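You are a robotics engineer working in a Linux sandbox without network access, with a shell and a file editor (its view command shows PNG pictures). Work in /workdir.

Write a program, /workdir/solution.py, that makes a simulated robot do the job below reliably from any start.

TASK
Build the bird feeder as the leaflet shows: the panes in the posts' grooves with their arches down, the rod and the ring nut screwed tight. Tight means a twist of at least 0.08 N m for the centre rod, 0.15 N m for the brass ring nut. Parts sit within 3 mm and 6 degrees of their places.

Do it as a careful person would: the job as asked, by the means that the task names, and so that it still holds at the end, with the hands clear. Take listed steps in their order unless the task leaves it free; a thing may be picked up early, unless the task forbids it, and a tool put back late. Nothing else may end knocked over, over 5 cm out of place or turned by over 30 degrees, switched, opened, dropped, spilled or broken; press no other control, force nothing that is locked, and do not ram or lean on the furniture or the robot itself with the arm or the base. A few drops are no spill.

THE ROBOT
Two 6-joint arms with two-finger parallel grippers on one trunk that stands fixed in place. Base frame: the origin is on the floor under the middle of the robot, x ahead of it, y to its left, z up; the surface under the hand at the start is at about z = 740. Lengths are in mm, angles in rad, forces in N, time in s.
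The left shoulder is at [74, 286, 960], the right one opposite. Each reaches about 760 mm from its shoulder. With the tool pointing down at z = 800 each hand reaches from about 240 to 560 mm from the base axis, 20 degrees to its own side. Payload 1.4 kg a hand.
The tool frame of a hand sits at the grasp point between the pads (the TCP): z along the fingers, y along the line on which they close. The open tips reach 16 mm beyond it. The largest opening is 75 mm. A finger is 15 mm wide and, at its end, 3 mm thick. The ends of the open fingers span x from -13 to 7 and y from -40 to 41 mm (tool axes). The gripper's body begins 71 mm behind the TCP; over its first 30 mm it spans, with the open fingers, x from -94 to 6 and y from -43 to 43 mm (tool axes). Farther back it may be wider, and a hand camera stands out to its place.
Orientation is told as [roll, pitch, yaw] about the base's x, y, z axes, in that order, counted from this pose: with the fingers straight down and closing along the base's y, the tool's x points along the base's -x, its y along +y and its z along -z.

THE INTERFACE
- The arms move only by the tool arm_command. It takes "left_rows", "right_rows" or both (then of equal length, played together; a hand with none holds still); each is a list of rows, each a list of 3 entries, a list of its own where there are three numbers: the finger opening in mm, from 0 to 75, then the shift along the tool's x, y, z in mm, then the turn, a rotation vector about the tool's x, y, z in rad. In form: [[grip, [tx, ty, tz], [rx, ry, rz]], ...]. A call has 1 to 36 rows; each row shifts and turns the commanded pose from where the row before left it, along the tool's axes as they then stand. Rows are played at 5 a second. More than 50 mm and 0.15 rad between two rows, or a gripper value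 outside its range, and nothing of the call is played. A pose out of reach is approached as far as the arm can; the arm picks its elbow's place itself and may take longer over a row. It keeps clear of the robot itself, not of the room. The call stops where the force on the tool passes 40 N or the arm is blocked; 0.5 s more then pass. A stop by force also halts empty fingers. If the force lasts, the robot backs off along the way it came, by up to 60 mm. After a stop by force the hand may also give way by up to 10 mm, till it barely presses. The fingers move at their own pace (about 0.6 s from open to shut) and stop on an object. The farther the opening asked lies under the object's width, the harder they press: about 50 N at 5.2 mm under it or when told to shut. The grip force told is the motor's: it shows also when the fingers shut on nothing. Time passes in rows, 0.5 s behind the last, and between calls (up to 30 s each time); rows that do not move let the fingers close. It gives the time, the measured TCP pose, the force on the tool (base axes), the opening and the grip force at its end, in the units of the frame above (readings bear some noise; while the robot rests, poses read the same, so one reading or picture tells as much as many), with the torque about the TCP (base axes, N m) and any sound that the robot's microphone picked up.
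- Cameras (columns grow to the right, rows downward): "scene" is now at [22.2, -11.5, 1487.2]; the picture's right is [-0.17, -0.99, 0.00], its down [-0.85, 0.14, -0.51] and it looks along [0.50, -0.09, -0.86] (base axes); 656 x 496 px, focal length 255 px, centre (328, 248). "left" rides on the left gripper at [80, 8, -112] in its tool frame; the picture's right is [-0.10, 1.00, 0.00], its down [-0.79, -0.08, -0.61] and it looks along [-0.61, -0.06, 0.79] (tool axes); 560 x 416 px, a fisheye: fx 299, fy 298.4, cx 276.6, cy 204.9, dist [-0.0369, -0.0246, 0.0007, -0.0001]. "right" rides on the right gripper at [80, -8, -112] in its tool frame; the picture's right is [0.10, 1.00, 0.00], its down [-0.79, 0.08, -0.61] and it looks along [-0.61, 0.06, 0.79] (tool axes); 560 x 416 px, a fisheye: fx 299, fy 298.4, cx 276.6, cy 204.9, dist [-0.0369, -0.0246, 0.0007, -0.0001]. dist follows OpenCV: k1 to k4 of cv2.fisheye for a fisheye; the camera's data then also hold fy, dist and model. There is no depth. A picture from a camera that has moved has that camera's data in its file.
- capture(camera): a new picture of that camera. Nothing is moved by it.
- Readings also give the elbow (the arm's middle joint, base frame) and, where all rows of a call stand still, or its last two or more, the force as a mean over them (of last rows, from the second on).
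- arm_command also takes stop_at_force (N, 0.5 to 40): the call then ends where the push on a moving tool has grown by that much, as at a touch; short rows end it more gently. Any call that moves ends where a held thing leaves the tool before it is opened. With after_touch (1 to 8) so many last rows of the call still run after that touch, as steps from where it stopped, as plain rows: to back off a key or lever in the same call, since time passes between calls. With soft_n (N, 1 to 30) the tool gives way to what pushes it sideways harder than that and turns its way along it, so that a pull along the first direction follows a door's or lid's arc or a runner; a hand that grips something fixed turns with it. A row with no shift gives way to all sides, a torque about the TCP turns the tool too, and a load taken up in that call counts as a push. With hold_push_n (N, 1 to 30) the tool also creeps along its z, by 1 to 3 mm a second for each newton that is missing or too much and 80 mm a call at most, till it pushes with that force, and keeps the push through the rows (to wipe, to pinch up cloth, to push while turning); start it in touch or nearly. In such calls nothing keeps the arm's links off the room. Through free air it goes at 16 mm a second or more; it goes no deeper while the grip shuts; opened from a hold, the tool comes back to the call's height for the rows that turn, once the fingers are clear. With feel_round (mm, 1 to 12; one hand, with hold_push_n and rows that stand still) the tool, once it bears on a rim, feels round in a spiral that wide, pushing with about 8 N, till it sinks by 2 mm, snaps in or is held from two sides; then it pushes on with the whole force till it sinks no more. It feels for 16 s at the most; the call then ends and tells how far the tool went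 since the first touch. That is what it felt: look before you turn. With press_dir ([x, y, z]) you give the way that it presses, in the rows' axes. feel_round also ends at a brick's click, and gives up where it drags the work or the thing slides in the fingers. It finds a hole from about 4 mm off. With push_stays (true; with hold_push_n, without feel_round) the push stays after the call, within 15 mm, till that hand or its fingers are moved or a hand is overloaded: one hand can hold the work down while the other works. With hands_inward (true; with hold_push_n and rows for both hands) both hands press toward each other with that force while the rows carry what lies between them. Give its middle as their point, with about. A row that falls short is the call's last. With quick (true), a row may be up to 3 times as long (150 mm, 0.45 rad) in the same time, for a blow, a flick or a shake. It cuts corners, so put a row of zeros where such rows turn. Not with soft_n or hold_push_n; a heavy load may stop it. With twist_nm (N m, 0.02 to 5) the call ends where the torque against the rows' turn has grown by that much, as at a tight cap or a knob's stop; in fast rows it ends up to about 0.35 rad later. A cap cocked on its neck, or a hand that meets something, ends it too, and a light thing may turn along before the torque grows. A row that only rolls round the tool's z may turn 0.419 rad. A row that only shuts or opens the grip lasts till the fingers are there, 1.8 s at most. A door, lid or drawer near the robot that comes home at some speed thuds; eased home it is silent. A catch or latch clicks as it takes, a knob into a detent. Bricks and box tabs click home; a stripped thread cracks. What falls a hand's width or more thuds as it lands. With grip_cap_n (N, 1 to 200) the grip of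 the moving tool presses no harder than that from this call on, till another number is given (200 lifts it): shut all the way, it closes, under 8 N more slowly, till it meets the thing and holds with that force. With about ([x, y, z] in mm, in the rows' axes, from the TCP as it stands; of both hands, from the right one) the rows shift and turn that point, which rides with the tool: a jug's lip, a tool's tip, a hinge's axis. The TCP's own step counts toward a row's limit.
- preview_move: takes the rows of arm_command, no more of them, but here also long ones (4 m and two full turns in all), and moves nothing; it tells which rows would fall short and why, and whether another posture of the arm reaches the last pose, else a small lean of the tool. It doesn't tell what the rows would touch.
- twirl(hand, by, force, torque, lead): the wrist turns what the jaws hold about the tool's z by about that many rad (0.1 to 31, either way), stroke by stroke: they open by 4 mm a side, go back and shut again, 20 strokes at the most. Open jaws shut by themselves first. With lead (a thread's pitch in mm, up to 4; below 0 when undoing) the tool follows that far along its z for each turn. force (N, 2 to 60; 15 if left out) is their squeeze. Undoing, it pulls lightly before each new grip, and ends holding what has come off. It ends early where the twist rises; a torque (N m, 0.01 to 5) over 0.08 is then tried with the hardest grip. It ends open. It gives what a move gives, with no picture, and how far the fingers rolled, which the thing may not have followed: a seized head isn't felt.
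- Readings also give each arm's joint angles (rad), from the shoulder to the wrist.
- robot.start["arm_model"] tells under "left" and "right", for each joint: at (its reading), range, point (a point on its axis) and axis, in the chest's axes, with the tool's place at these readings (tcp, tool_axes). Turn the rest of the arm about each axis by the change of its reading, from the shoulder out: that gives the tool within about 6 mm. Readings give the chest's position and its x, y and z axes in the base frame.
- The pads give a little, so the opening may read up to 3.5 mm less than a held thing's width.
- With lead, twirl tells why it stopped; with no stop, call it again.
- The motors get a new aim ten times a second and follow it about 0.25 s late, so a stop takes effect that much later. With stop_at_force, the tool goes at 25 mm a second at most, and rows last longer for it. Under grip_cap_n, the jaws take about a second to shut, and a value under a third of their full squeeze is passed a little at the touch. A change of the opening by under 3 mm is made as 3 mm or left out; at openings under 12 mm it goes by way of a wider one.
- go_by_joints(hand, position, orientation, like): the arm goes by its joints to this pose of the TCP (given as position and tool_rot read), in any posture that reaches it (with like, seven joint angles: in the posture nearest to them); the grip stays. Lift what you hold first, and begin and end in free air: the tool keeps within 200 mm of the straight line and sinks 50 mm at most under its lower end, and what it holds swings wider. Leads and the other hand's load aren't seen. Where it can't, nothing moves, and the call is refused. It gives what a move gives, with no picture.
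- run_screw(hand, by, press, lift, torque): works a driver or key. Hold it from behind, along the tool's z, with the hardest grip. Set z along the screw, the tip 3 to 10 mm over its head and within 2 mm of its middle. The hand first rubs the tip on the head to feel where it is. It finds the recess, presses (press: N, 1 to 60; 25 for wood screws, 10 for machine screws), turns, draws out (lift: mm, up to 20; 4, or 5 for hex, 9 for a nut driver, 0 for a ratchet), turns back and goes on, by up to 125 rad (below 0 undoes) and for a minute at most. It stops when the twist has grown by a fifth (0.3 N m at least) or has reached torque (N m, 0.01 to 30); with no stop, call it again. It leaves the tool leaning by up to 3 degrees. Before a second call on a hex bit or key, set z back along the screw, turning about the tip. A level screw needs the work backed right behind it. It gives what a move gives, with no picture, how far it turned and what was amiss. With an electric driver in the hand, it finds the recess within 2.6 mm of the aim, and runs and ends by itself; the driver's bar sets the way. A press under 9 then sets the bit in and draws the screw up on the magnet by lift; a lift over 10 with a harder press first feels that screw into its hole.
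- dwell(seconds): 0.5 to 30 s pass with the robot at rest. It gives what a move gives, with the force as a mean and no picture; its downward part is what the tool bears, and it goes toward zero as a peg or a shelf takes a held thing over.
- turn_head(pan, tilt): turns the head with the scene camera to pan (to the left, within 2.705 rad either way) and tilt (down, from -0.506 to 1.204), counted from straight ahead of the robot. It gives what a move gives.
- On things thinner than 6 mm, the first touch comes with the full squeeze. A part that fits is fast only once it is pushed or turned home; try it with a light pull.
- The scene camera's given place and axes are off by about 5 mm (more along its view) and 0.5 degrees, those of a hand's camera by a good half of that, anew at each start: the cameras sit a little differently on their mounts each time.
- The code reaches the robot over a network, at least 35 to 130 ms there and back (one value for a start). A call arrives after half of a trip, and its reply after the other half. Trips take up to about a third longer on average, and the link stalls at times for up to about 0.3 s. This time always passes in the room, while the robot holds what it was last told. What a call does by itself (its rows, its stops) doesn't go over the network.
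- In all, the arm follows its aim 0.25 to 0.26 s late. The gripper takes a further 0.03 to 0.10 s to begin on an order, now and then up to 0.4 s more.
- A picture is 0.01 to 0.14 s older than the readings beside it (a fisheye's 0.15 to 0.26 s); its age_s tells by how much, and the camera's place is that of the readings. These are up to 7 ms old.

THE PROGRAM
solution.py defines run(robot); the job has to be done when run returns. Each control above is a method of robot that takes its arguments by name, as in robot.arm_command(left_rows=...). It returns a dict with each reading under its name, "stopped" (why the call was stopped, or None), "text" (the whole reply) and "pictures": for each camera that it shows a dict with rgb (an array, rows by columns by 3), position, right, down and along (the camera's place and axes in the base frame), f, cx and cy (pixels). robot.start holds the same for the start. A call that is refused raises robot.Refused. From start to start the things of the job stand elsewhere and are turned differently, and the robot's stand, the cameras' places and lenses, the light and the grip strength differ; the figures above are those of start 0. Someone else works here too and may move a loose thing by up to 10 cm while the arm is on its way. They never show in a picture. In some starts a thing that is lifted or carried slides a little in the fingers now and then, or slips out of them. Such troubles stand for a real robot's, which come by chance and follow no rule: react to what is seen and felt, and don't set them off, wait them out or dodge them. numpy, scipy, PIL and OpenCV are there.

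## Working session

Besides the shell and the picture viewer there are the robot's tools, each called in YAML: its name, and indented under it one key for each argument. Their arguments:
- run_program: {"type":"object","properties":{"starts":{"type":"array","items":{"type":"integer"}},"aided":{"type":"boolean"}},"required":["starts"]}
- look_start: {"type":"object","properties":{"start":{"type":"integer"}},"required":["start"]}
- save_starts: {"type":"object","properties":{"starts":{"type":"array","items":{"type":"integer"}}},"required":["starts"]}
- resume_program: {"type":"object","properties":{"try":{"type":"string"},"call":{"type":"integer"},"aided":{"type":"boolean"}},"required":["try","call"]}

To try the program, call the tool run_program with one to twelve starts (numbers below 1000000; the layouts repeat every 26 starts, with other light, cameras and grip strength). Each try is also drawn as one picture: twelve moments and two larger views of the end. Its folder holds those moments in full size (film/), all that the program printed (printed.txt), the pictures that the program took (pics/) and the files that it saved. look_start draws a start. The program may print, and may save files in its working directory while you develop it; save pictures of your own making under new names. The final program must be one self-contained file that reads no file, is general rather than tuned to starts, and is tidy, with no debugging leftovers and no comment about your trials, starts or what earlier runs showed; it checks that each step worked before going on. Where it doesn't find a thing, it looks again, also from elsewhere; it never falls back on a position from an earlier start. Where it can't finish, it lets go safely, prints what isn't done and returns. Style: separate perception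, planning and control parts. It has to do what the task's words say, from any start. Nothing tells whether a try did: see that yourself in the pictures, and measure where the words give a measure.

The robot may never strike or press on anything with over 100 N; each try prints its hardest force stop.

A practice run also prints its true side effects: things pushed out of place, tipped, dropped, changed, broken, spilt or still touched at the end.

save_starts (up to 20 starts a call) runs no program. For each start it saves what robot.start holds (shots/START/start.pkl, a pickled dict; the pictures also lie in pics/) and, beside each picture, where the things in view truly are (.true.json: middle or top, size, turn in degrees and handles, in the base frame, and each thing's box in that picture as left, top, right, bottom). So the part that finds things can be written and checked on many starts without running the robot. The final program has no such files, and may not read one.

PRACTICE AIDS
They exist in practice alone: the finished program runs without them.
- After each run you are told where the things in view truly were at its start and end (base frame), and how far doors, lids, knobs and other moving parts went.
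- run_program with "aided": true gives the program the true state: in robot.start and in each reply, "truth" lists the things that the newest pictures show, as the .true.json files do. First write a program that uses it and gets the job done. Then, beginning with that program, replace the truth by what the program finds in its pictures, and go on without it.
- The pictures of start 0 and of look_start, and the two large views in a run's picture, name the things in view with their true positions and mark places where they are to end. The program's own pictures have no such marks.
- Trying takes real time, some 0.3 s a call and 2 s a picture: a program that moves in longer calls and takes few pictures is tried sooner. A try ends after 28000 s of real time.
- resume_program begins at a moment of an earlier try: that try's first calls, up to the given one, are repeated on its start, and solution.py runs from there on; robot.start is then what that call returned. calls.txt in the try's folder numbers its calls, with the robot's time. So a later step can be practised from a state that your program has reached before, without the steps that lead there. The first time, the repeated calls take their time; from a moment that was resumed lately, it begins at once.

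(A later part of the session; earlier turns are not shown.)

```bash
cd /workdir; ls; ls tmp | head -100; wc -l src/*; ls runs | tail -30
```

```text
build.py
pics
runs
shots
solution.py
src
start0
tmp
_all.py
a.png
an1.py
an10.py
an11.py
an12.py
an13.py
an14.py
an15.py
an16.py
an17.py
an2.py
an3.py
an4.py
an5.py
an6.py
an7.py
an8.py
an9.py
b.png
ba.py
bl.py
c.png
cache_008_start0.pkl
cache_008_start1.pkl
cal.py
cal1.pkl
cam.py
col.pkl
cp.py
d.png
dev.py
dv.py
e.png
e.py
e1.py
e2.py
e3.py
e30.py
e31.py
e32.py
e33.py
e34.py
e35.py
e36.py
e4.py
e5.py
ed.py
ev.sh
exlib.py
g1.py
g2.py
g3.py
g4.py
g5.py
g6.py
g7.py
g8.py
gather.py
k1.py
k1.txt
k2.txt
k7.py
k9.py
kall.sh
kin.py
lag.py
lag2.py
lag3.py
lg.sh
lib.py
lost.py
mont.py
nb.py
o.png
o1.png
o2.png
p1.py
p2.py
p3.py
p4.py
p5.py
p6.py
q1.py
q2.py
q3.py
q4.py
q5.py
q6.py
q7.py
r1.py
r2.py
r3.py
r4.py
r5.py
rec.py
replay.py
resume.txt
rows.pkl
s1.py
   160 src/a_geom.py
   156 src/b_shape.py
    54 src/c_robot.py
   352 src/c_things.py
   231 src/d_vision.py
   180 src/e_arm.py
   230 src/f_world.py
   276 src/g_find.py
   191 src/h_lost.py
   216 src/i_route.py
   385 src/j_grasp.py
    82 src/k_site.py
   119 src/m_drive.py
   238 src/n_skills.py
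   314 src/o_fit.py
   253 src/p_job.py
  3437 total
026_start37
026_start38
027_start1
027_start2
027_start3
027_start4
027_start5
027_start6
028_start0
028_start1
028_start14
028_start2
028_start3
028_start4
028_start5
028_start6
029_start10
029_start11
029_start12
029_start13
029_start8
029_start9
030_start12
030_start3
031_start11
031_start12
031_start15
031_start16
031_start19
031_start8
```

```bash
cd /workdir; cat src/p_job.py; cat build.py; cat tmp/x7.py
```

```text
# ======================================================================================================================
# The job
# ======================================================================================================================

class Job:
    """Builds the feeder step by step; a step that goes wrong is thought out anew from what is then known."""

    TRIES = 8

    def __init__(self, robot):
        self.hands = Hands(robot)
        self.world, self.driver, self.rng = self.hands.world, self.hands.driver, self.hands.rng
        self.misfits, self.put_off = 0, collections.Counter()

    def insist(self, action, *arguments):
        for _ in range(self.TRIES - 1):
            try:
                return action(*arguments)
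            except Trouble as trouble:
                print("Trying again:", trouble)
        return action(*arguments)

    def begin(self):
        """Finds the things, and each arm's errors by looking at the base."""
        world = self.world
        if world.sides is None:
            world.zones = [Node(pose(), None, zone_shape((200, -1000, TABLE), (1400, 1000, 900)), "zone")]
        if not self.hands.search([BASE]):
            raise Trouble("the base is not to be found")
        for arm in world.arms:
            seen = [world.base in marks or rediscover(world, view, world.base)
                    for view, marks in self.hands.look_round(arm, world.base, (280, 240, 170, 170))]
            if sum(seen) < 2:
                raise Trouble("the %s hand's camera doesn't make out the base" % arm.name)
        if missing(world):
            self.hands.search(WANTED)

    def make_sure(self, thing):
        if thing.astray:
            self.hands.find(thing)
        elif self.world.unsure(thing) > 4:
            hold = plan_take(self.world, thing, [], self.rng)
            self.hands.find(thing, hold and hold.arm)

    def empty_hands(self):
        for arm in self.world.arms:
            if arm.held:
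                self.hands.put_down(arm, plan_spot(self.world, arm, swept_room(self.world.base.t[None]), self.rng))

    def lift_out(self, thing):
        hold = height_of(thing) > 5 and plan_rough_take(self.world, thing, self.rng)
        if hold:
            self.hands.take(hold, thing)
            self.empty_hands()
            thing.astray = True
        return bool(hold)

    def draw_out(self, thing):
        arm = nearer_arm(self.world, thing.middle())
        cost, start, way = plan_draw(self.world, arm, thing, self.rng)
        if np.isfinite(cost) and not thing.parent:
            self.hands.draw(arm, thing, start, way)
        return thing.astray

    def rake_out(self, thing):
        world, plan = self.world, height_of(thing) > 5 and plan_stick(self.world, thing, self.rng)
        if plan:
            self.make_sure(plan[0])
            plan = plan_stick(world, thing, self.rng)
        if plan:
            stick, hold = plan
            self.hands.take(hold, stick)
            cost, start, way = plan_rake(world, Hold(hold.arm, inv(stick.t), hold.arm.gap), stick, thing, self.rng)
            if np.isfinite(cost):
                self.hands.draw(hold.arm, thing, start, way)
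        return bool(plan)

    def take(self, thing, seats):
        """Takes a thing up, if it can be done so that it can go on to one of some seats; gives the arm.

        One that can't be gripped so where it lies is looked at anew if it may lean on something, and is then moved by
        one means after another: a rough hold, the fingertips, or another part as a rake.
        """
        world, means = self.world, 2 * [self.lift_out, self.draw_out, self.rake_out]
        for count in range(7):
            self.make_sure(thing)
            self.empty_hands()
            hold = plan_take(world, thing, seats, self.rng)
            if hold:
                self.hands.take(hold, thing)
                return hold.arm
            if count == 0 and thing.depth == 0 and still_room(world, [thing]).gaps(thing.shape, thing.world()[None])[0] < 3:
                thing.astray = True
            elif not any(move(thing) for move in means[count // 2:][:3]):
                break
        self.put_off[thing] += 1
        raise Trouble("the %s is out of reach" % thing.name)

    def place_base(self):
        """Clears the way for the base and slides it to where both arms reach all of it."""
        world = self.world
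        site = plan_site(world)
        for _ in range(16):
            error = offset(site, world.base.t)
            if norm(error[:2]) < 6 and abs(error[5]) < 0.07:
                return
            way = plan_slide(world, site)
            things = [arm.held for arm in world.arms if arm.held] or in_the_way(world, way)
            if things:
                arm = world.holder(things[0]) or self.take(things[0], [])
                self.hands.put_down(arm, plan_spot(world, arm, swept_room(way), self.rng))
            else:
                if world.unsure(world.base) > 5:
                    self.hands.find(world.base)
                hold, count = plan_drag(world, way)
                self.hands.drag(hold, way[:count])
                self.hands.find(world.base, hold.arm)
        raise Trouble("the base doesn't get to its place")

    def loose(self, kind):
        """The things of a kind that are still to be built in, in the order to take them.

        One that is held comes first and one that couldn't be got at last; far ones come while others can serve as rakes.
        """
        world = self.world
        if not any(thing.seat is None for thing in world.of_kind(kind)):
            self.hands.search([kind, *(holder for holder in STOCK if STOCK[holder][0] is kind)])
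        things = [thing for thing in world.of_kind(kind) if thing.seat is None]
        if not things:
            raise Trouble("no %s is to be found" % kind.name)
        things.sort(key=lambda thing: (thing.middle()[0] < 690, thing.middle()[0]))
        return sorted(things, key=lambda thing: (not world.holder(thing), self.put_off[thing]))

    def bring(self, thing, wanted):
        """Gets a thing into a hand that can put it into a seat, if it can be one of the wanted; gives its Fitter."""
        world, kind = self.world, thing.kind
        for count in range(6):
            arm = world.holder(thing) or self.take(thing, wanted)
            hold, free, over = Hold(arm, inv(thing.t), arm.gap), world.free_seats(kind), None
            for seats in (wanted, free):
                cost, seat, goal = plan_seating(world, arm, seats)
                if np.isfinite(cost):
                    return Fitter(self.hands, arm, seat, goal)
                over = plan_hand_over(world, thing, hold, seating_options(world, world.other(arm), thing, seats), self.rng)
                if over:
                    break
            else:
                wishes = relay_options(world, arm, thing, seating_options(world, arm, thing, free))
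                over = plan_hand_over(world, thing, hold, wishes, self.rng)
            if not over and (kind is PANE or count % 2):
                over = plan_hand_over(world, thing, hold, self.rng.uniform(0, 1, len(kind.grasps)), self.rng)
            if over:
                self.hands.hand_over(arm, *over[1:])
            elif kind is not PANE:
                with contextlib.suppress(Trouble):
                    self.empty_hands()
        raise Trouble("no way to the seat for the " + thing.name)

    def review(self):
        """Sees whether the parts that only stand or lie in their places are still there; others are loose again."""
        world = self.world
        kinds = (CUP, PERCH) + (POST, PANE) * len(world.free_seats(FRAME))
        for thing in self.hands.inspect([thing for thing in world.of_kind(*kinds) if thing.seat is not None]):
            if self.hands.track_down(thing) and not world.sits(thing, thing.seat):
                print("A %s has been knocked out of its place." % thing.name)
                thing.seat = None

    def settle(self):
        """Finds what has gone astray. What fell into a seat may stay there; what fell near the feeder may have hit it."""
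        world = self.world
        for thing in [thing for thing in world.things if thing.astray]:
            self.hands.find(thing)
            if not thing.kind.thread:
                thing.seat = next((seat for seat in world.free_seats(thing.kind) if world.sits(thing, seat)), None)
        if any(norm((knock - world.base.middle())[:2]) < 220 for knock in world.knocks):
            self.review()
        world.knocks.clear()

    def due(self):
        """The kinds that are still to be built in, in the leaflet's order."""
        return [kind for kind in SEATS if self.world.free_seats(kind)]

    def advance(self):
        """Builds the next thing in, or first takes one away that lies in the way."""
        self.settle()
        for kind in self.due()[:1]:
            things = self.loose(kind)
            strewn = litter(self.world, things[0])
            if len(strewn) > 1 or set(strewn) - set(things):
                self.take(next((thing for thing in strewn if plan_take(self.world, thing, [], self.rng)), strewn[0]), [])
                self.empty_hands()
            else:
                self.install(sorted(things, key=lambda thing: thing not in strewn))

    def fit(self, fitter):
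        """Lowers a thing into its seat; if that fails time and again, something on the feeder may be amiss."""
        try:
            fitter.approach()
            fitter.lower()
            self.misfits = 0
        except Trouble:
            self.misfits += 1
            if self.misfits % 2 == 0:
                self.world.knocks.append(self.world.base.middle())
            fitter.withdraw()
            raise

    def install(self, things):
        """Builds the first of some like things in."""
        world, thing, kind = self.world, things[0], things[0].kind
        seats, screwer = world.free_seats(kind), Screwer(self.hands, thing)
        if not (kind.thread and screwer.on_thread()):
            wanted = [plan_pairing(world, things, seats)] if len(seats) > 1 and not world.holder(thing) else seats
            fitter = self.bring(thing, wanted)
            self.fit(fitter)
            if not kind.thread:
                return fitter.leave()
            screwer.start(fitter.place(fitter.height()))
        screwer.tighten()

    def build(self):
        self.insist(self.begin)
        self.insist(self.place_base)
        for _ in range(2 * sum(map(len, SEATS.values()))):
            if self.due():
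                self.insist(self.advance)
        if self.due():
            raise Trouble("the parts don't stay in their places")

    def clear_hands(self):
        """Puts down what is still held, and takes the hands away from the work."""
        self.empty_hands()
        for arm in self.world.arms:
            self.hands.park(arm)

    def undone(self):
        return ["%d x %s" % (len(self.world.free_seats(kind)), kind.name) for kind in self.due()]


def run(robot):
    job = Job(robot)
    try:
        job.build()
    except Trouble as trouble:
        print("Stopped: %s. Not built in: %s." % (trouble, ", ".join(job.undone())))
    else:
        print("The bird feeder is built.")
    try:
        job.insist(job.clear_hands)
    except Trouble as trouble:
        print("The hands could not be taken clear:", trouble)
import glob,sys
src=''.join(open(f).read() for f in sorted(glob.glob('/workdir/src/[a-z]_*.py')))
for f in sys.argv[1:]: src+='\n\n'+open(f).read()
compile(src,'solution.py','exec')
open('/workdir/solution.py','w').write(src)
def script(job,resumed):
    Job.TRIES=4
    if not resumed: return job.build()
    while job.due(): job.insist(job.advance)
```

```bash
cd /workdir; cat src/n_skills.py; cat tmp/dev.py
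```

```text
# ======================================================================================================================
# Control: looking, taking and putting down
# ======================================================================================================================

def posture_for(arm, tool):
    q, margin = arm.inverse(tool)
    if margin < 0:
        raise Trouble("out of the %s arm's reach" % arm.name)
    return q


def backed_off(arm, tool):
    """A pose drawn back along the tool's z, as far as the arm's reach allows."""
    tools = np.array([tool @ shift(0, 0, -back) for back in np.linspace(0, BACK_OFF, 8)])
    within = np.r_[True, arm.inverse(tools[1:])[1] > 0.01, False]
    return tools[within.argmin() - 1]


def dipped(tool, gap):
    """A pose in which fingertips that come near the table all but touch it, and so get under a low thing's middle."""
    height = min(carry(tool @ shift(0, side * gap / 2, 0), FINGERTIP)[:, 2].min() for side in SIDES) - TABLE
    return moved_by(tool, -np.clip(height - 1, 0, 2.5) * Z) if height < 5.5 else tool


class Hands:
    """The skills that move things about."""

    PRESS = 4.0

    def __init__(self, robot):
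        self.world = World(robot.start)
        self.driver = Driver(robot, self.world)
        self.rng, self.misses = np.random.default_rng(0), collections.Counter()

    def park(self, arm, heading=1.0):
        goal = folded(arm, heading * arm.side)
        if arm.q[0] > goal[0] + 0.05 or np.abs(arm.q - goal)[1:].max() > 0.05:
            self.driver.go(arm, goal)

    def make_room(self, arm):
        """Parks the other arm; if this one bars its way, it goes first."""
        try:
            self.park(self.world.other(arm))
        except Trouble:
            self.park(arm)
            self.park(self.world.other(arm))

    def glance(self, arm):
        """A picture of a hand's camera, and the holders and the base that it shows; they correct the arm's errors."""
        view = self.driver.look(arm.name)
        return view, self.world.take_bearings(view, arm)

    def look_at(self, arm, point, distance, ignoring=(), wish=None, also=()):
        self.driver.go(arm, plan_look(self.world, arm, point, distance, self.rng, wish, ignoring, also))
        return self.glance(arm)

    def look_round(self, arm, thing, distances, steep=False):
        """Looks at a thing from one side after another; yields each view and the marks seen in it."""
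        sights = []

        def wish(postures, sight):
            return travel(postures, arm.q) / 1500 + 0.5 * sight[:, 2] + 4 * steep * np.maximum(sight[:, 2] + 0.65, 0) + sum(
                2 * np.exp(-2 * ((sight - before) ** 2).sum(1)) for before in sights)

        self.make_room(arm)
        for distance in distances:
            aim = thing.middle()
            view, marks = self.look_at(arm, aim, distance, [thing, thing.parent], wish)
            sights.append(unit(aim - view.eye()))
            yield view, marks

    def overviews(self):
        """Yields views of the table from one place after another, each with the middle, reach and grain to search."""
        world = self.world
        for heading, pans in ((1.6, (0.0,)), (0.5, (0.5, -0.5)), (2.3, (0.0,))):
            for arm in world.arms:
                self.park(arm, heading)
            for pan in pans:
                self.driver.turn_head(pan, 1.05)
                yield self.driver.look("scene"), vec(500, 0, TABLE), 1000, 2.5
        for x, y in itertools.product((300, 620), np.linspace(world.sides[0] + 130, world.sides[1] - 130, 5)):
            point = vec(x, y, TABLE)
            with contextlib.suppress(Trouble):
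                self.make_room(nearer_arm(world, point))
                yield self.look_at(nearer_arm(world, point), point, 330, world.things)[0], point, 260, 2.0

    def search(self, kinds):
        """Looks over the table till nothing of some kinds is missing; tells whether that came about."""
        for overview in self.overviews():
            survey(self.world, *overview)
            if not set(kinds) & set(missing(self.world)):
                return True
        return False

    def track_down(self, thing):
        """Looks for a thing that may lie anyhow from more and more sides, till its pose is plain; tells if it was found."""
        world, shots, lead = self.world, [], None
        for distances in ((290, 250), (210, 170, 140), (120, 120, 120)):
            with contextlib.suppress(Trouble):
                distances = np.add(distances, 0.7 * thing.shape.radius)
                for view, _ in self.look_round(nearer_arm(world, thing.middle()), thing, distances, True):
                    shots.append(Shot(world, view, thing))
            lead = recover(world, shots, thing, self.rng) if shots else None
            if len(shots) > 3 and lead is not None and lead > 20:
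                break
        return lead is not None

    def find(self, thing, arm=None):
        """Makes sure where a thing is; one that isn't there any more is forgotten."""
        world, size = self.world, thing.shape.radius
        arm = arm or nearer_arm(world, thing.middle())
        for view, marks in self.look_round(arm, thing, () if thing.astray else (160 + size, 220 + size, 260 + size)):
            if thing in marks or (thing.parent and world.measure(view, thing)) or rediscover(world, view, thing):
                return
        if thing.kind is not BASE:
            if self.track_down(thing):
                return
            world.forget(thing)
        raise Trouble("the %s isn't where it was" % thing.name)

    def inspect(self, things):
        """Looks at the feeder from all round, and gives those of some things that didn't show in their places."""
        shares = {thing: [] for thing in things}
        for arm in self.world.arms:
            with contextlib.suppress(Trouble):
                for view, _ in self.look_round(arm, self.world.base, (290, 290, 290)):
                    for thing in things:
                        seen = self.world.try_fit(view, thing)
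                        shares[thing] += [seen.share * (seen.surprise < 40)] * (seen.count > 25)
        return [thing for thing in things if max(shares[thing], default=1) < 0.5]

    def close_on(self, hold, thing):
        """Brings a hand to a thing, with a last look from close by, and shuts it."""
        world, driver, arm = self.world, self.driver, hold.arm
        driver.grips[arm] = min(hold.width + TAKE_GAP, 75.0)
        driver.go(arm, posture_for(arm, hold.tool(thing, BACK_OFF)))
        view, marks = self.glance(arm)
        least = max(0.45 - 0.12 * self.misses[thing], 0.2)
        if thing not in marks and not world.measure(view, thing, least) and not world.holder(thing):
            self.distrust(thing)
            raise Trouble("the %s wasn't seen in front of the fingers" % thing.name)
        try:
            driver.glide_freely(arm, hold.tool(thing, 0.6 * BACK_OFF))
            tool = hold.tool(thing)
            driver.glide(arm, moved_by(tool, -hold.press * Z) if hold.press else dipped(tool, driver.grips[arm]), 8)
            driver.grip(arm, 0, thing.kind.squeeze)
            if not -5 < arm.gap - hold.width < (10 if hold.rough else 3) or arm.gap < 0.8:
                raise Trouble("the fingers shut to %.0f mm on the %s" % (arm.gap, thing.name))
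        except Trouble:
            self.distrust(thing)
            self.let_go(arm, max(hold.width, arm.gap))
            raise

    def distrust(self, thing):
        """Takes in that a thing was missed; a part that is missed again and again may lie anyhow."""
        self.world.estimate.doubt(thing, (5, 5, 5, 0.03, 0.03, 0.03))
        self.misses[thing] += 1
        thing.astray |= thing.kind in SEATS and self.misses[thing] > 1 and not self.world.holder(thing)

    def let_go(self, arm, width, gap=LEAVE_GAP):
        self.driver.grip(arm, width + gap)
        self.driver.glide(arm, backed_off(arm, arm.tool.world()))

    def check_held(self, arm):
        """Measures how the thing sits in a hand."""
        view, _ = self.glance(arm)
        return self.world.measure_held(view, arm.held)

    def take(self, hold, thing):
        arm = hold.arm
        self.make_room(arm)
        self.close_on(hold, thing)
        self.world.grasped(hold, thing)
        self.driver.glide_freely(arm, moved_by(arm.tool.world(), (thing.depth + LIFT) * Z), 8)
        self.check_held(arm)

    def hand_over(self, giver, posture, hold):
        thing, width = giver.held, giver.gap + 1
        self.make_room(giver)
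        self.driver.go(giver, posture)
        self.close_on(hold, thing)
        giver.held = None
        self.world.grasped(hold, thing)
        self.let_go(giver, width)
        self.check_held(hold.arm)

    def put_down(self, arm, t):
        thing, width = arm.held, arm.gap + 1
        self.make_room(arm)
        self.driver.go(arm, posture_for(arm, moved_by(t, 25 * Z) @ inv(thing.t)))
        self.driver.glide(arm, moved_by(t, -1.5 * Z) @ inv(thing.t), 6)
        arm.held = None
        self.world.lay(thing, t, 2.5, 0.05)
        thing.astray = thing.kind.apart(t, thing.kind.settled(t))[1] > 0.1
        self.let_go(arm, width, 14)

    def draw(self, arm, thing, start, way):
        """Draws a thing over the table: with the part that an arm holds, or with its fingertips, which press down."""
        world, driver, before = self.world, self.driver, thing.middle()
        push, sink = (0 * Z, 0 * Z) if arm.held else (-self.PRESS * Z, -TIPS_OVER * Z)
        self.make_room(arm)
        if not arm.held:
            driver.grip(arm, 0, 20.0)
        driver.go(arm, posture_for(arm, moved_by(start, 30 * Z)))
        world.measure(self.glance(arm)[0], thing)
        start = moved_by(start, (thing.middle() - before) * (1, 1, 0) + sink)
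        driver.glide_freely(arm, moved_by(start, 10 * Z), 8)
        try:
            driver.glide(arm, start, 6)
            driver.glide(arm, start, 6, push / 2)
            driver.glide(arm, moved_by(start, way), 8, push)
        finally:
            world.lay(thing, moved_by(thing.world(), 0.8 * way), 25.0, 0.5)
            thing.astray = True
        driver.glide(arm, moved_by(arm.tool.world(), 45 * Z - 5 * unit(way)), 8)

    def drag(self, hold, way):
        """Slides the base through some poses; the soft arm is led on by as much as it lags."""
        world, driver, arm, base = self.world, self.driver, hold.arm, self.world.base
        self.make_room(arm)
        self.close_on(hold, base)
        grasp = relative(arm.tool, base)
        postures = arm.inverse(way @ grasp)[0]
        try:
            driver.follow(arm, postures, 8)
            for _ in range(5):
                lag = offset(arm.tool.world() @ inv(grasp), way[-1])
                aim = driver.aims[arm] + 0.8 * (postures[-1] - arm.q)
                if (norm(lag[:2]) < 3 and abs(lag[5]) < 0.02) or arm.room(aim) < 0 or np.abs(aim - arm.q).max() > 0.3:
                    break
                driver.play(arm, np.linspace(driver.aims[arm], aim, 5)[1:])
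        finally:
            t = arm.tool.world() @ inv(grasp)
            world.lay(base, flat(*t[:2, 3], TABLE, yaw_of(t)), 4.0, 0.05)
        driver.play(arm, np.linspace(driver.aims[arm], arm.q, 4)[1:])
        self.let_go(arm, hold.width)
# ---- development tail: logging, overlays, checkpoints
import traceback,json,sys
LOG=open('dev.txt','w'); DEPTH=[0]; REC=[None]
def log(*a):
    r=REC[0]; print(f'{r.n:4d} {r.t:6.1f}',' '*DEPTH[0],*a,file=LOG,flush=True)
def short(x):
    if isinstance(x,(Arm,Thing,Kind)): return x.name
    if isinstance(x,Hold): return f'{x.arm.name}{x.grasp[:3,3].round()}z{x.grasp[:3,2].round(2)}'
    if isinstance(x,np.ndarray): return str(x[:3,3].round(1)) if x.shape==(4,4) else str(x.round(2)) if x.size<=6 else f'<{len(x)}>'
    if isinstance(x,(float,np.floating)): return f'{x:.2f}'
    if isinstance(x,(tuple,list)): return '('+','.join(map(short,x))+')'
    if isinstance(x,(int,str,bool,np.bool_,type(None))): return str(x)
    return '.'
def traced(cls,name,after=None):
    f=getattr(cls,name)
    def g(self,*a,**k):
        log(name,*map(short,a)); DEPTH[0]+=1
        try: r=f(self,*a,**k)
        except Trouble as e:
            if not getattr(e,'told',0): log('TROUBLE',e); e.told=1
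            raise
        finally: DEPTH[0]-=1
        if after: after(self,r,*a)
        return r
    setattr(cls,name,g)
os.makedirs('dv',exist_ok=True)
def flush_view():
    if not CUR: return
    im,n=CUR.pop(); cv2.imwrite(f'dv/{n:04d}.jpg',im,[cv2.IMWRITE_JPEG_QUALITY,88])
CUR=[]
_look=Driver.look
def look(self,name):
    flush_view(); v=_look(self,name); im=cv2.resize(v.rgb.astype(np.uint8)[:,:,::-1],None,fx=1.5,fy=1.5,interpolation=cv2.INTER_CUBIC); CUR.append((im,REC[0].n)); return v
Driver.look=look
_try=World.try_fit
def try_fit(self,view,thing,extra=0.,start=None):
    r=_try(self,view,thing,extra,start)
    if REC[0].n and not QUIET:
        old=thing.t; d=r.result[3]; thing.t=old@step(d); tr=Trace(view,thing,self.blinds()); tr.search(2)
        if r.count>(40 if thing.kind.shape.colour=='wood' else 0):
            log(f' fit{"+" if np.ndim(extra) else ""} {thing.name} {"S" if view.node is self.head_camera else "L" if view.node is self.left.camera else "R"} n{r.count} sh{r.share:.2f}/{r.fair:.2f} su{r.surprise:.0f} d{d[:3].round(1)}{(d[3:]*1000).round()}')
        if CUR:
            for u,o in zip(tr.pixels,(np.abs(tr.misfit())<1)&(tr.strength>0)): cv2.circle(CUR[0][0],tuple(np.rint(((u+.5)*1.5-.5)*16).astype(int)),12,((0,255,0) if r.share>.45 else (0,255,255)) if o else (0,0,255),-1,cv2.LINE_AA,4)
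        thing.t=old
    return r
World.try_fit=try_fit
QUIET=[]; _rival=World.rival
def rival(self,view,thing,poses):
    QUIET.append(1)
    try: r=_rival(self,view,thing,poses)
    finally: QUIET.pop()
    if r[0]>5: log(' rival',thing.name,round(r[0]),offset(thing.t,r[1]).round(2))
    return r
World.rival=rival
def globs():
    g={}
    for k,v in globals().items():
        if isinstance(v,Kind): g[id(v)]=(k,); g[id(v.shape)]=(k,'shape')
    for k,v in SEATS.items():
        for i,s in enumerate(v): g[id(s)]=(g[id(k)][0],i)
    return g
def save(job,tag):
    g=globs(); g[id(job.driver.robot)]=('robot',)
    class P(pickle.Pickler):
        def persistent_id(s,o):
            if isinstance(o,type) and o.__module__==Job.__module__: return ('cls',o.__name__)
            return g.get(id(o))
    r=job.driver.reply; job.driver.reply=None
    with open(f'cp{REC[0].n:04d}.pkl','wb') as f: P(f).dump(job)
    job.driver.reply=r; log('CHECKPOINT',tag)
_insist=Job.insist
def insist(self,action,*a):
    n=sum(t.seat is not None for t in self.world.things); k=self.due()[:1] if action.__name__=='advance' else a
    _insist(self,action,*a); save(self,k[0].name if k else 'step')
Job.insist=insist
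def upgrade(job):
    W=job.world; W.__dict__.setdefault('refuted',[]); W.plate.shape=plate_shape()
    for a in W.arms: a.__dict__.setdefault('pinch',a.gap)
    for t in W.things: t.__dict__.setdefault("astray",False); t.__dict__.setdefault("started",False)
    W.__dict__.setdefault('knocks',[]); job.__dict__.setdefault('misfits',0); job.__dict__.setdefault('put_off',collections.Counter())
    if W.sides is not None: W.zones[0].shape=zone_shape((300,W.sides[0]-VERGE,TABLE),(1200,-1500,950))
    job.hands.__dict__.setdefault('misses',collections.Counter())
    return job
def restore(path,robot):
    class U(pickle.Unpickler):
        def persistent_load(s,k):
            if k[0]=='robot': return robot
            if k[0]=='cls': return globals()[k[1]]
            o=globals()[k[0]]
            return o if len(k)==1 else o.shape if k[1]=='shape' else SEATS[o][k[1]]
    return U(open(path,'rb')).load()
def st(arm,d): return f'{arm.name} tcp{arm.tool.world()[:3,3].round(1)} gap{arm.gap:.1f}'
def err(s): h=s.height(); e=s.error(h); return f'h {h:.1f} err{e[:2].round(2)}{(e[3:]*1000).round()} bias{s.bias[:3].round(1)}'
for n in 'search find track_down inspect close_on take hand_over draw put_down drag let_go'.split(): traced(Hands,n)
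for n in 'approach align probe stir descend run_in_grooves sound leave'.split(): traced(Fitter,n,lambda s,r,*a: log(' ->',short(r),err(s)))
for n in 'start tighten'.split(): traced(Screwer,n)
_stroke=Screwer.stroke
def stroke(self,hold,postures):
    r=_stroke(self,hold,postures); log('stroke',len(postures),'twist',round(r,3),'base yaw',round(yaw_of(self.world.base.t),3),'z',round(self.thing.t[2,3]-self.seat[2,3],1)); return r
Screwer.stroke=stroke
for n in 'begin place_base bring install review'.split(): traced(Job,n)
_glide=Driver.glide
def glide(self,arm,goal,*a,**k):
    _glide(self,arm,goal,*a,**k); t=arm.tool.world(); log(' glide off',(t[:3,3]-goal[:3,3]).round(1),(rotvec(t[:3,:3]@goal[:3,:3].T)*1000).round())
Driver.glide=glide
_grip=Driver.grip
def grip(self,arm,*a,**k):
    M=self.reply and self.reply[arm.name+'_moment']; w=arm.tool.world(); _grip(self,arm,*a,**k); log(' grip',short(a),st(arm,self),'F',self.reply[arm.name+'_grip_force'],'M',M and M[2],self.reply[arm.name+'_moment'][2],'spring',round(-rotvec(arm.tool.world()[:3,:3]@w[:3,:3].T)[2]*10,2))
Driver.grip=grip
_likely=likely_poses
def likely_poses(world,shots,thing,rng):
    tr=_likely(world,shots,thing,rng); m,sh,t=tr[0]; r=REC[0]
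    lead=m-max([o for o,_,e in tr if np.greater(thing.kind.apart(t,e),(6,.3)).any()],default=0)
    log(' LIKELY',thing.name,len(shots),'shots share %.2f merit %.0f lead %.0f'%(sh,m,lead),carry(t,thing.shape.middle).round(),t[2,:3].round(2))
    ims=[]
    for s in shots:
        im=s.view.rgb[...,::-1].astype(np.uint8); im=cv2.resize(im,None,fx=1.4,fy=1.4,interpolation=cv2.INTER_CUBIC)
        d=Node(t,None,thing.shape); x=Trace(s.view,d,s.blinds+[d]); x.search(2)
        for u,o in zip(x.pixels,x.hits()): cv2.circle(im,tuple(np.rint(((u+.5)*1.4-.5)*16).astype(int)),12,(0,255,0) if o else (0,0,255),-1,cv2.LINE_AA,4)
        c=(np.clip(np.rint(s.view.project(carry(t,thing.shape.middle))-130).astype(int),0,s.view.size-260)*1.4).astype(int)
        ims.append(im[c[1]:c[1]+363,c[0]:c[0]+363][::-1,::-1])
    ims+=[ims[0]*0]*(-len(ims)%4); cv2.imwrite(f'dv/lost{r.n:04d}.jpg',np.vstack([np.hstack(ims[i:i+4]) for i in range(0,len(ims),4)]))
    return tr
def start_job(robot):
    REC[0]=robot=Recorder(robot)
    if robot.start.get('time',0)>0 or 'arm_model' not in robot.start:
        path,n=open('/workdir/tmp/resume.txt').read().split(); robot.n=int(n)
        return upgrade(restore(f'/workdir/runs/{path}/cp{int(n):04d}.pkl',robot)),True
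    return Job(robot),False
def run(robot):
    job,resumed=start_job(robot)
    try: script(job,resumed)
    except Exception:
        s=traceback.format_exc(); log(s); print(s.strip().splitlines()[-1],job.undone()[:1])
        try: save(job,'failed')
        except Exception: pass
    try: _insist(job,job.clear_hands)
    except Exception: s=traceback.format_exc(); log(s); print('clear:',s.strip().splitlines()[-1])
    flush_view(); r=REC[0]; print('calls',r.n,'sim',round(r.t),'wait',round(r.wait),'cpu',round(time.process_time()))
```

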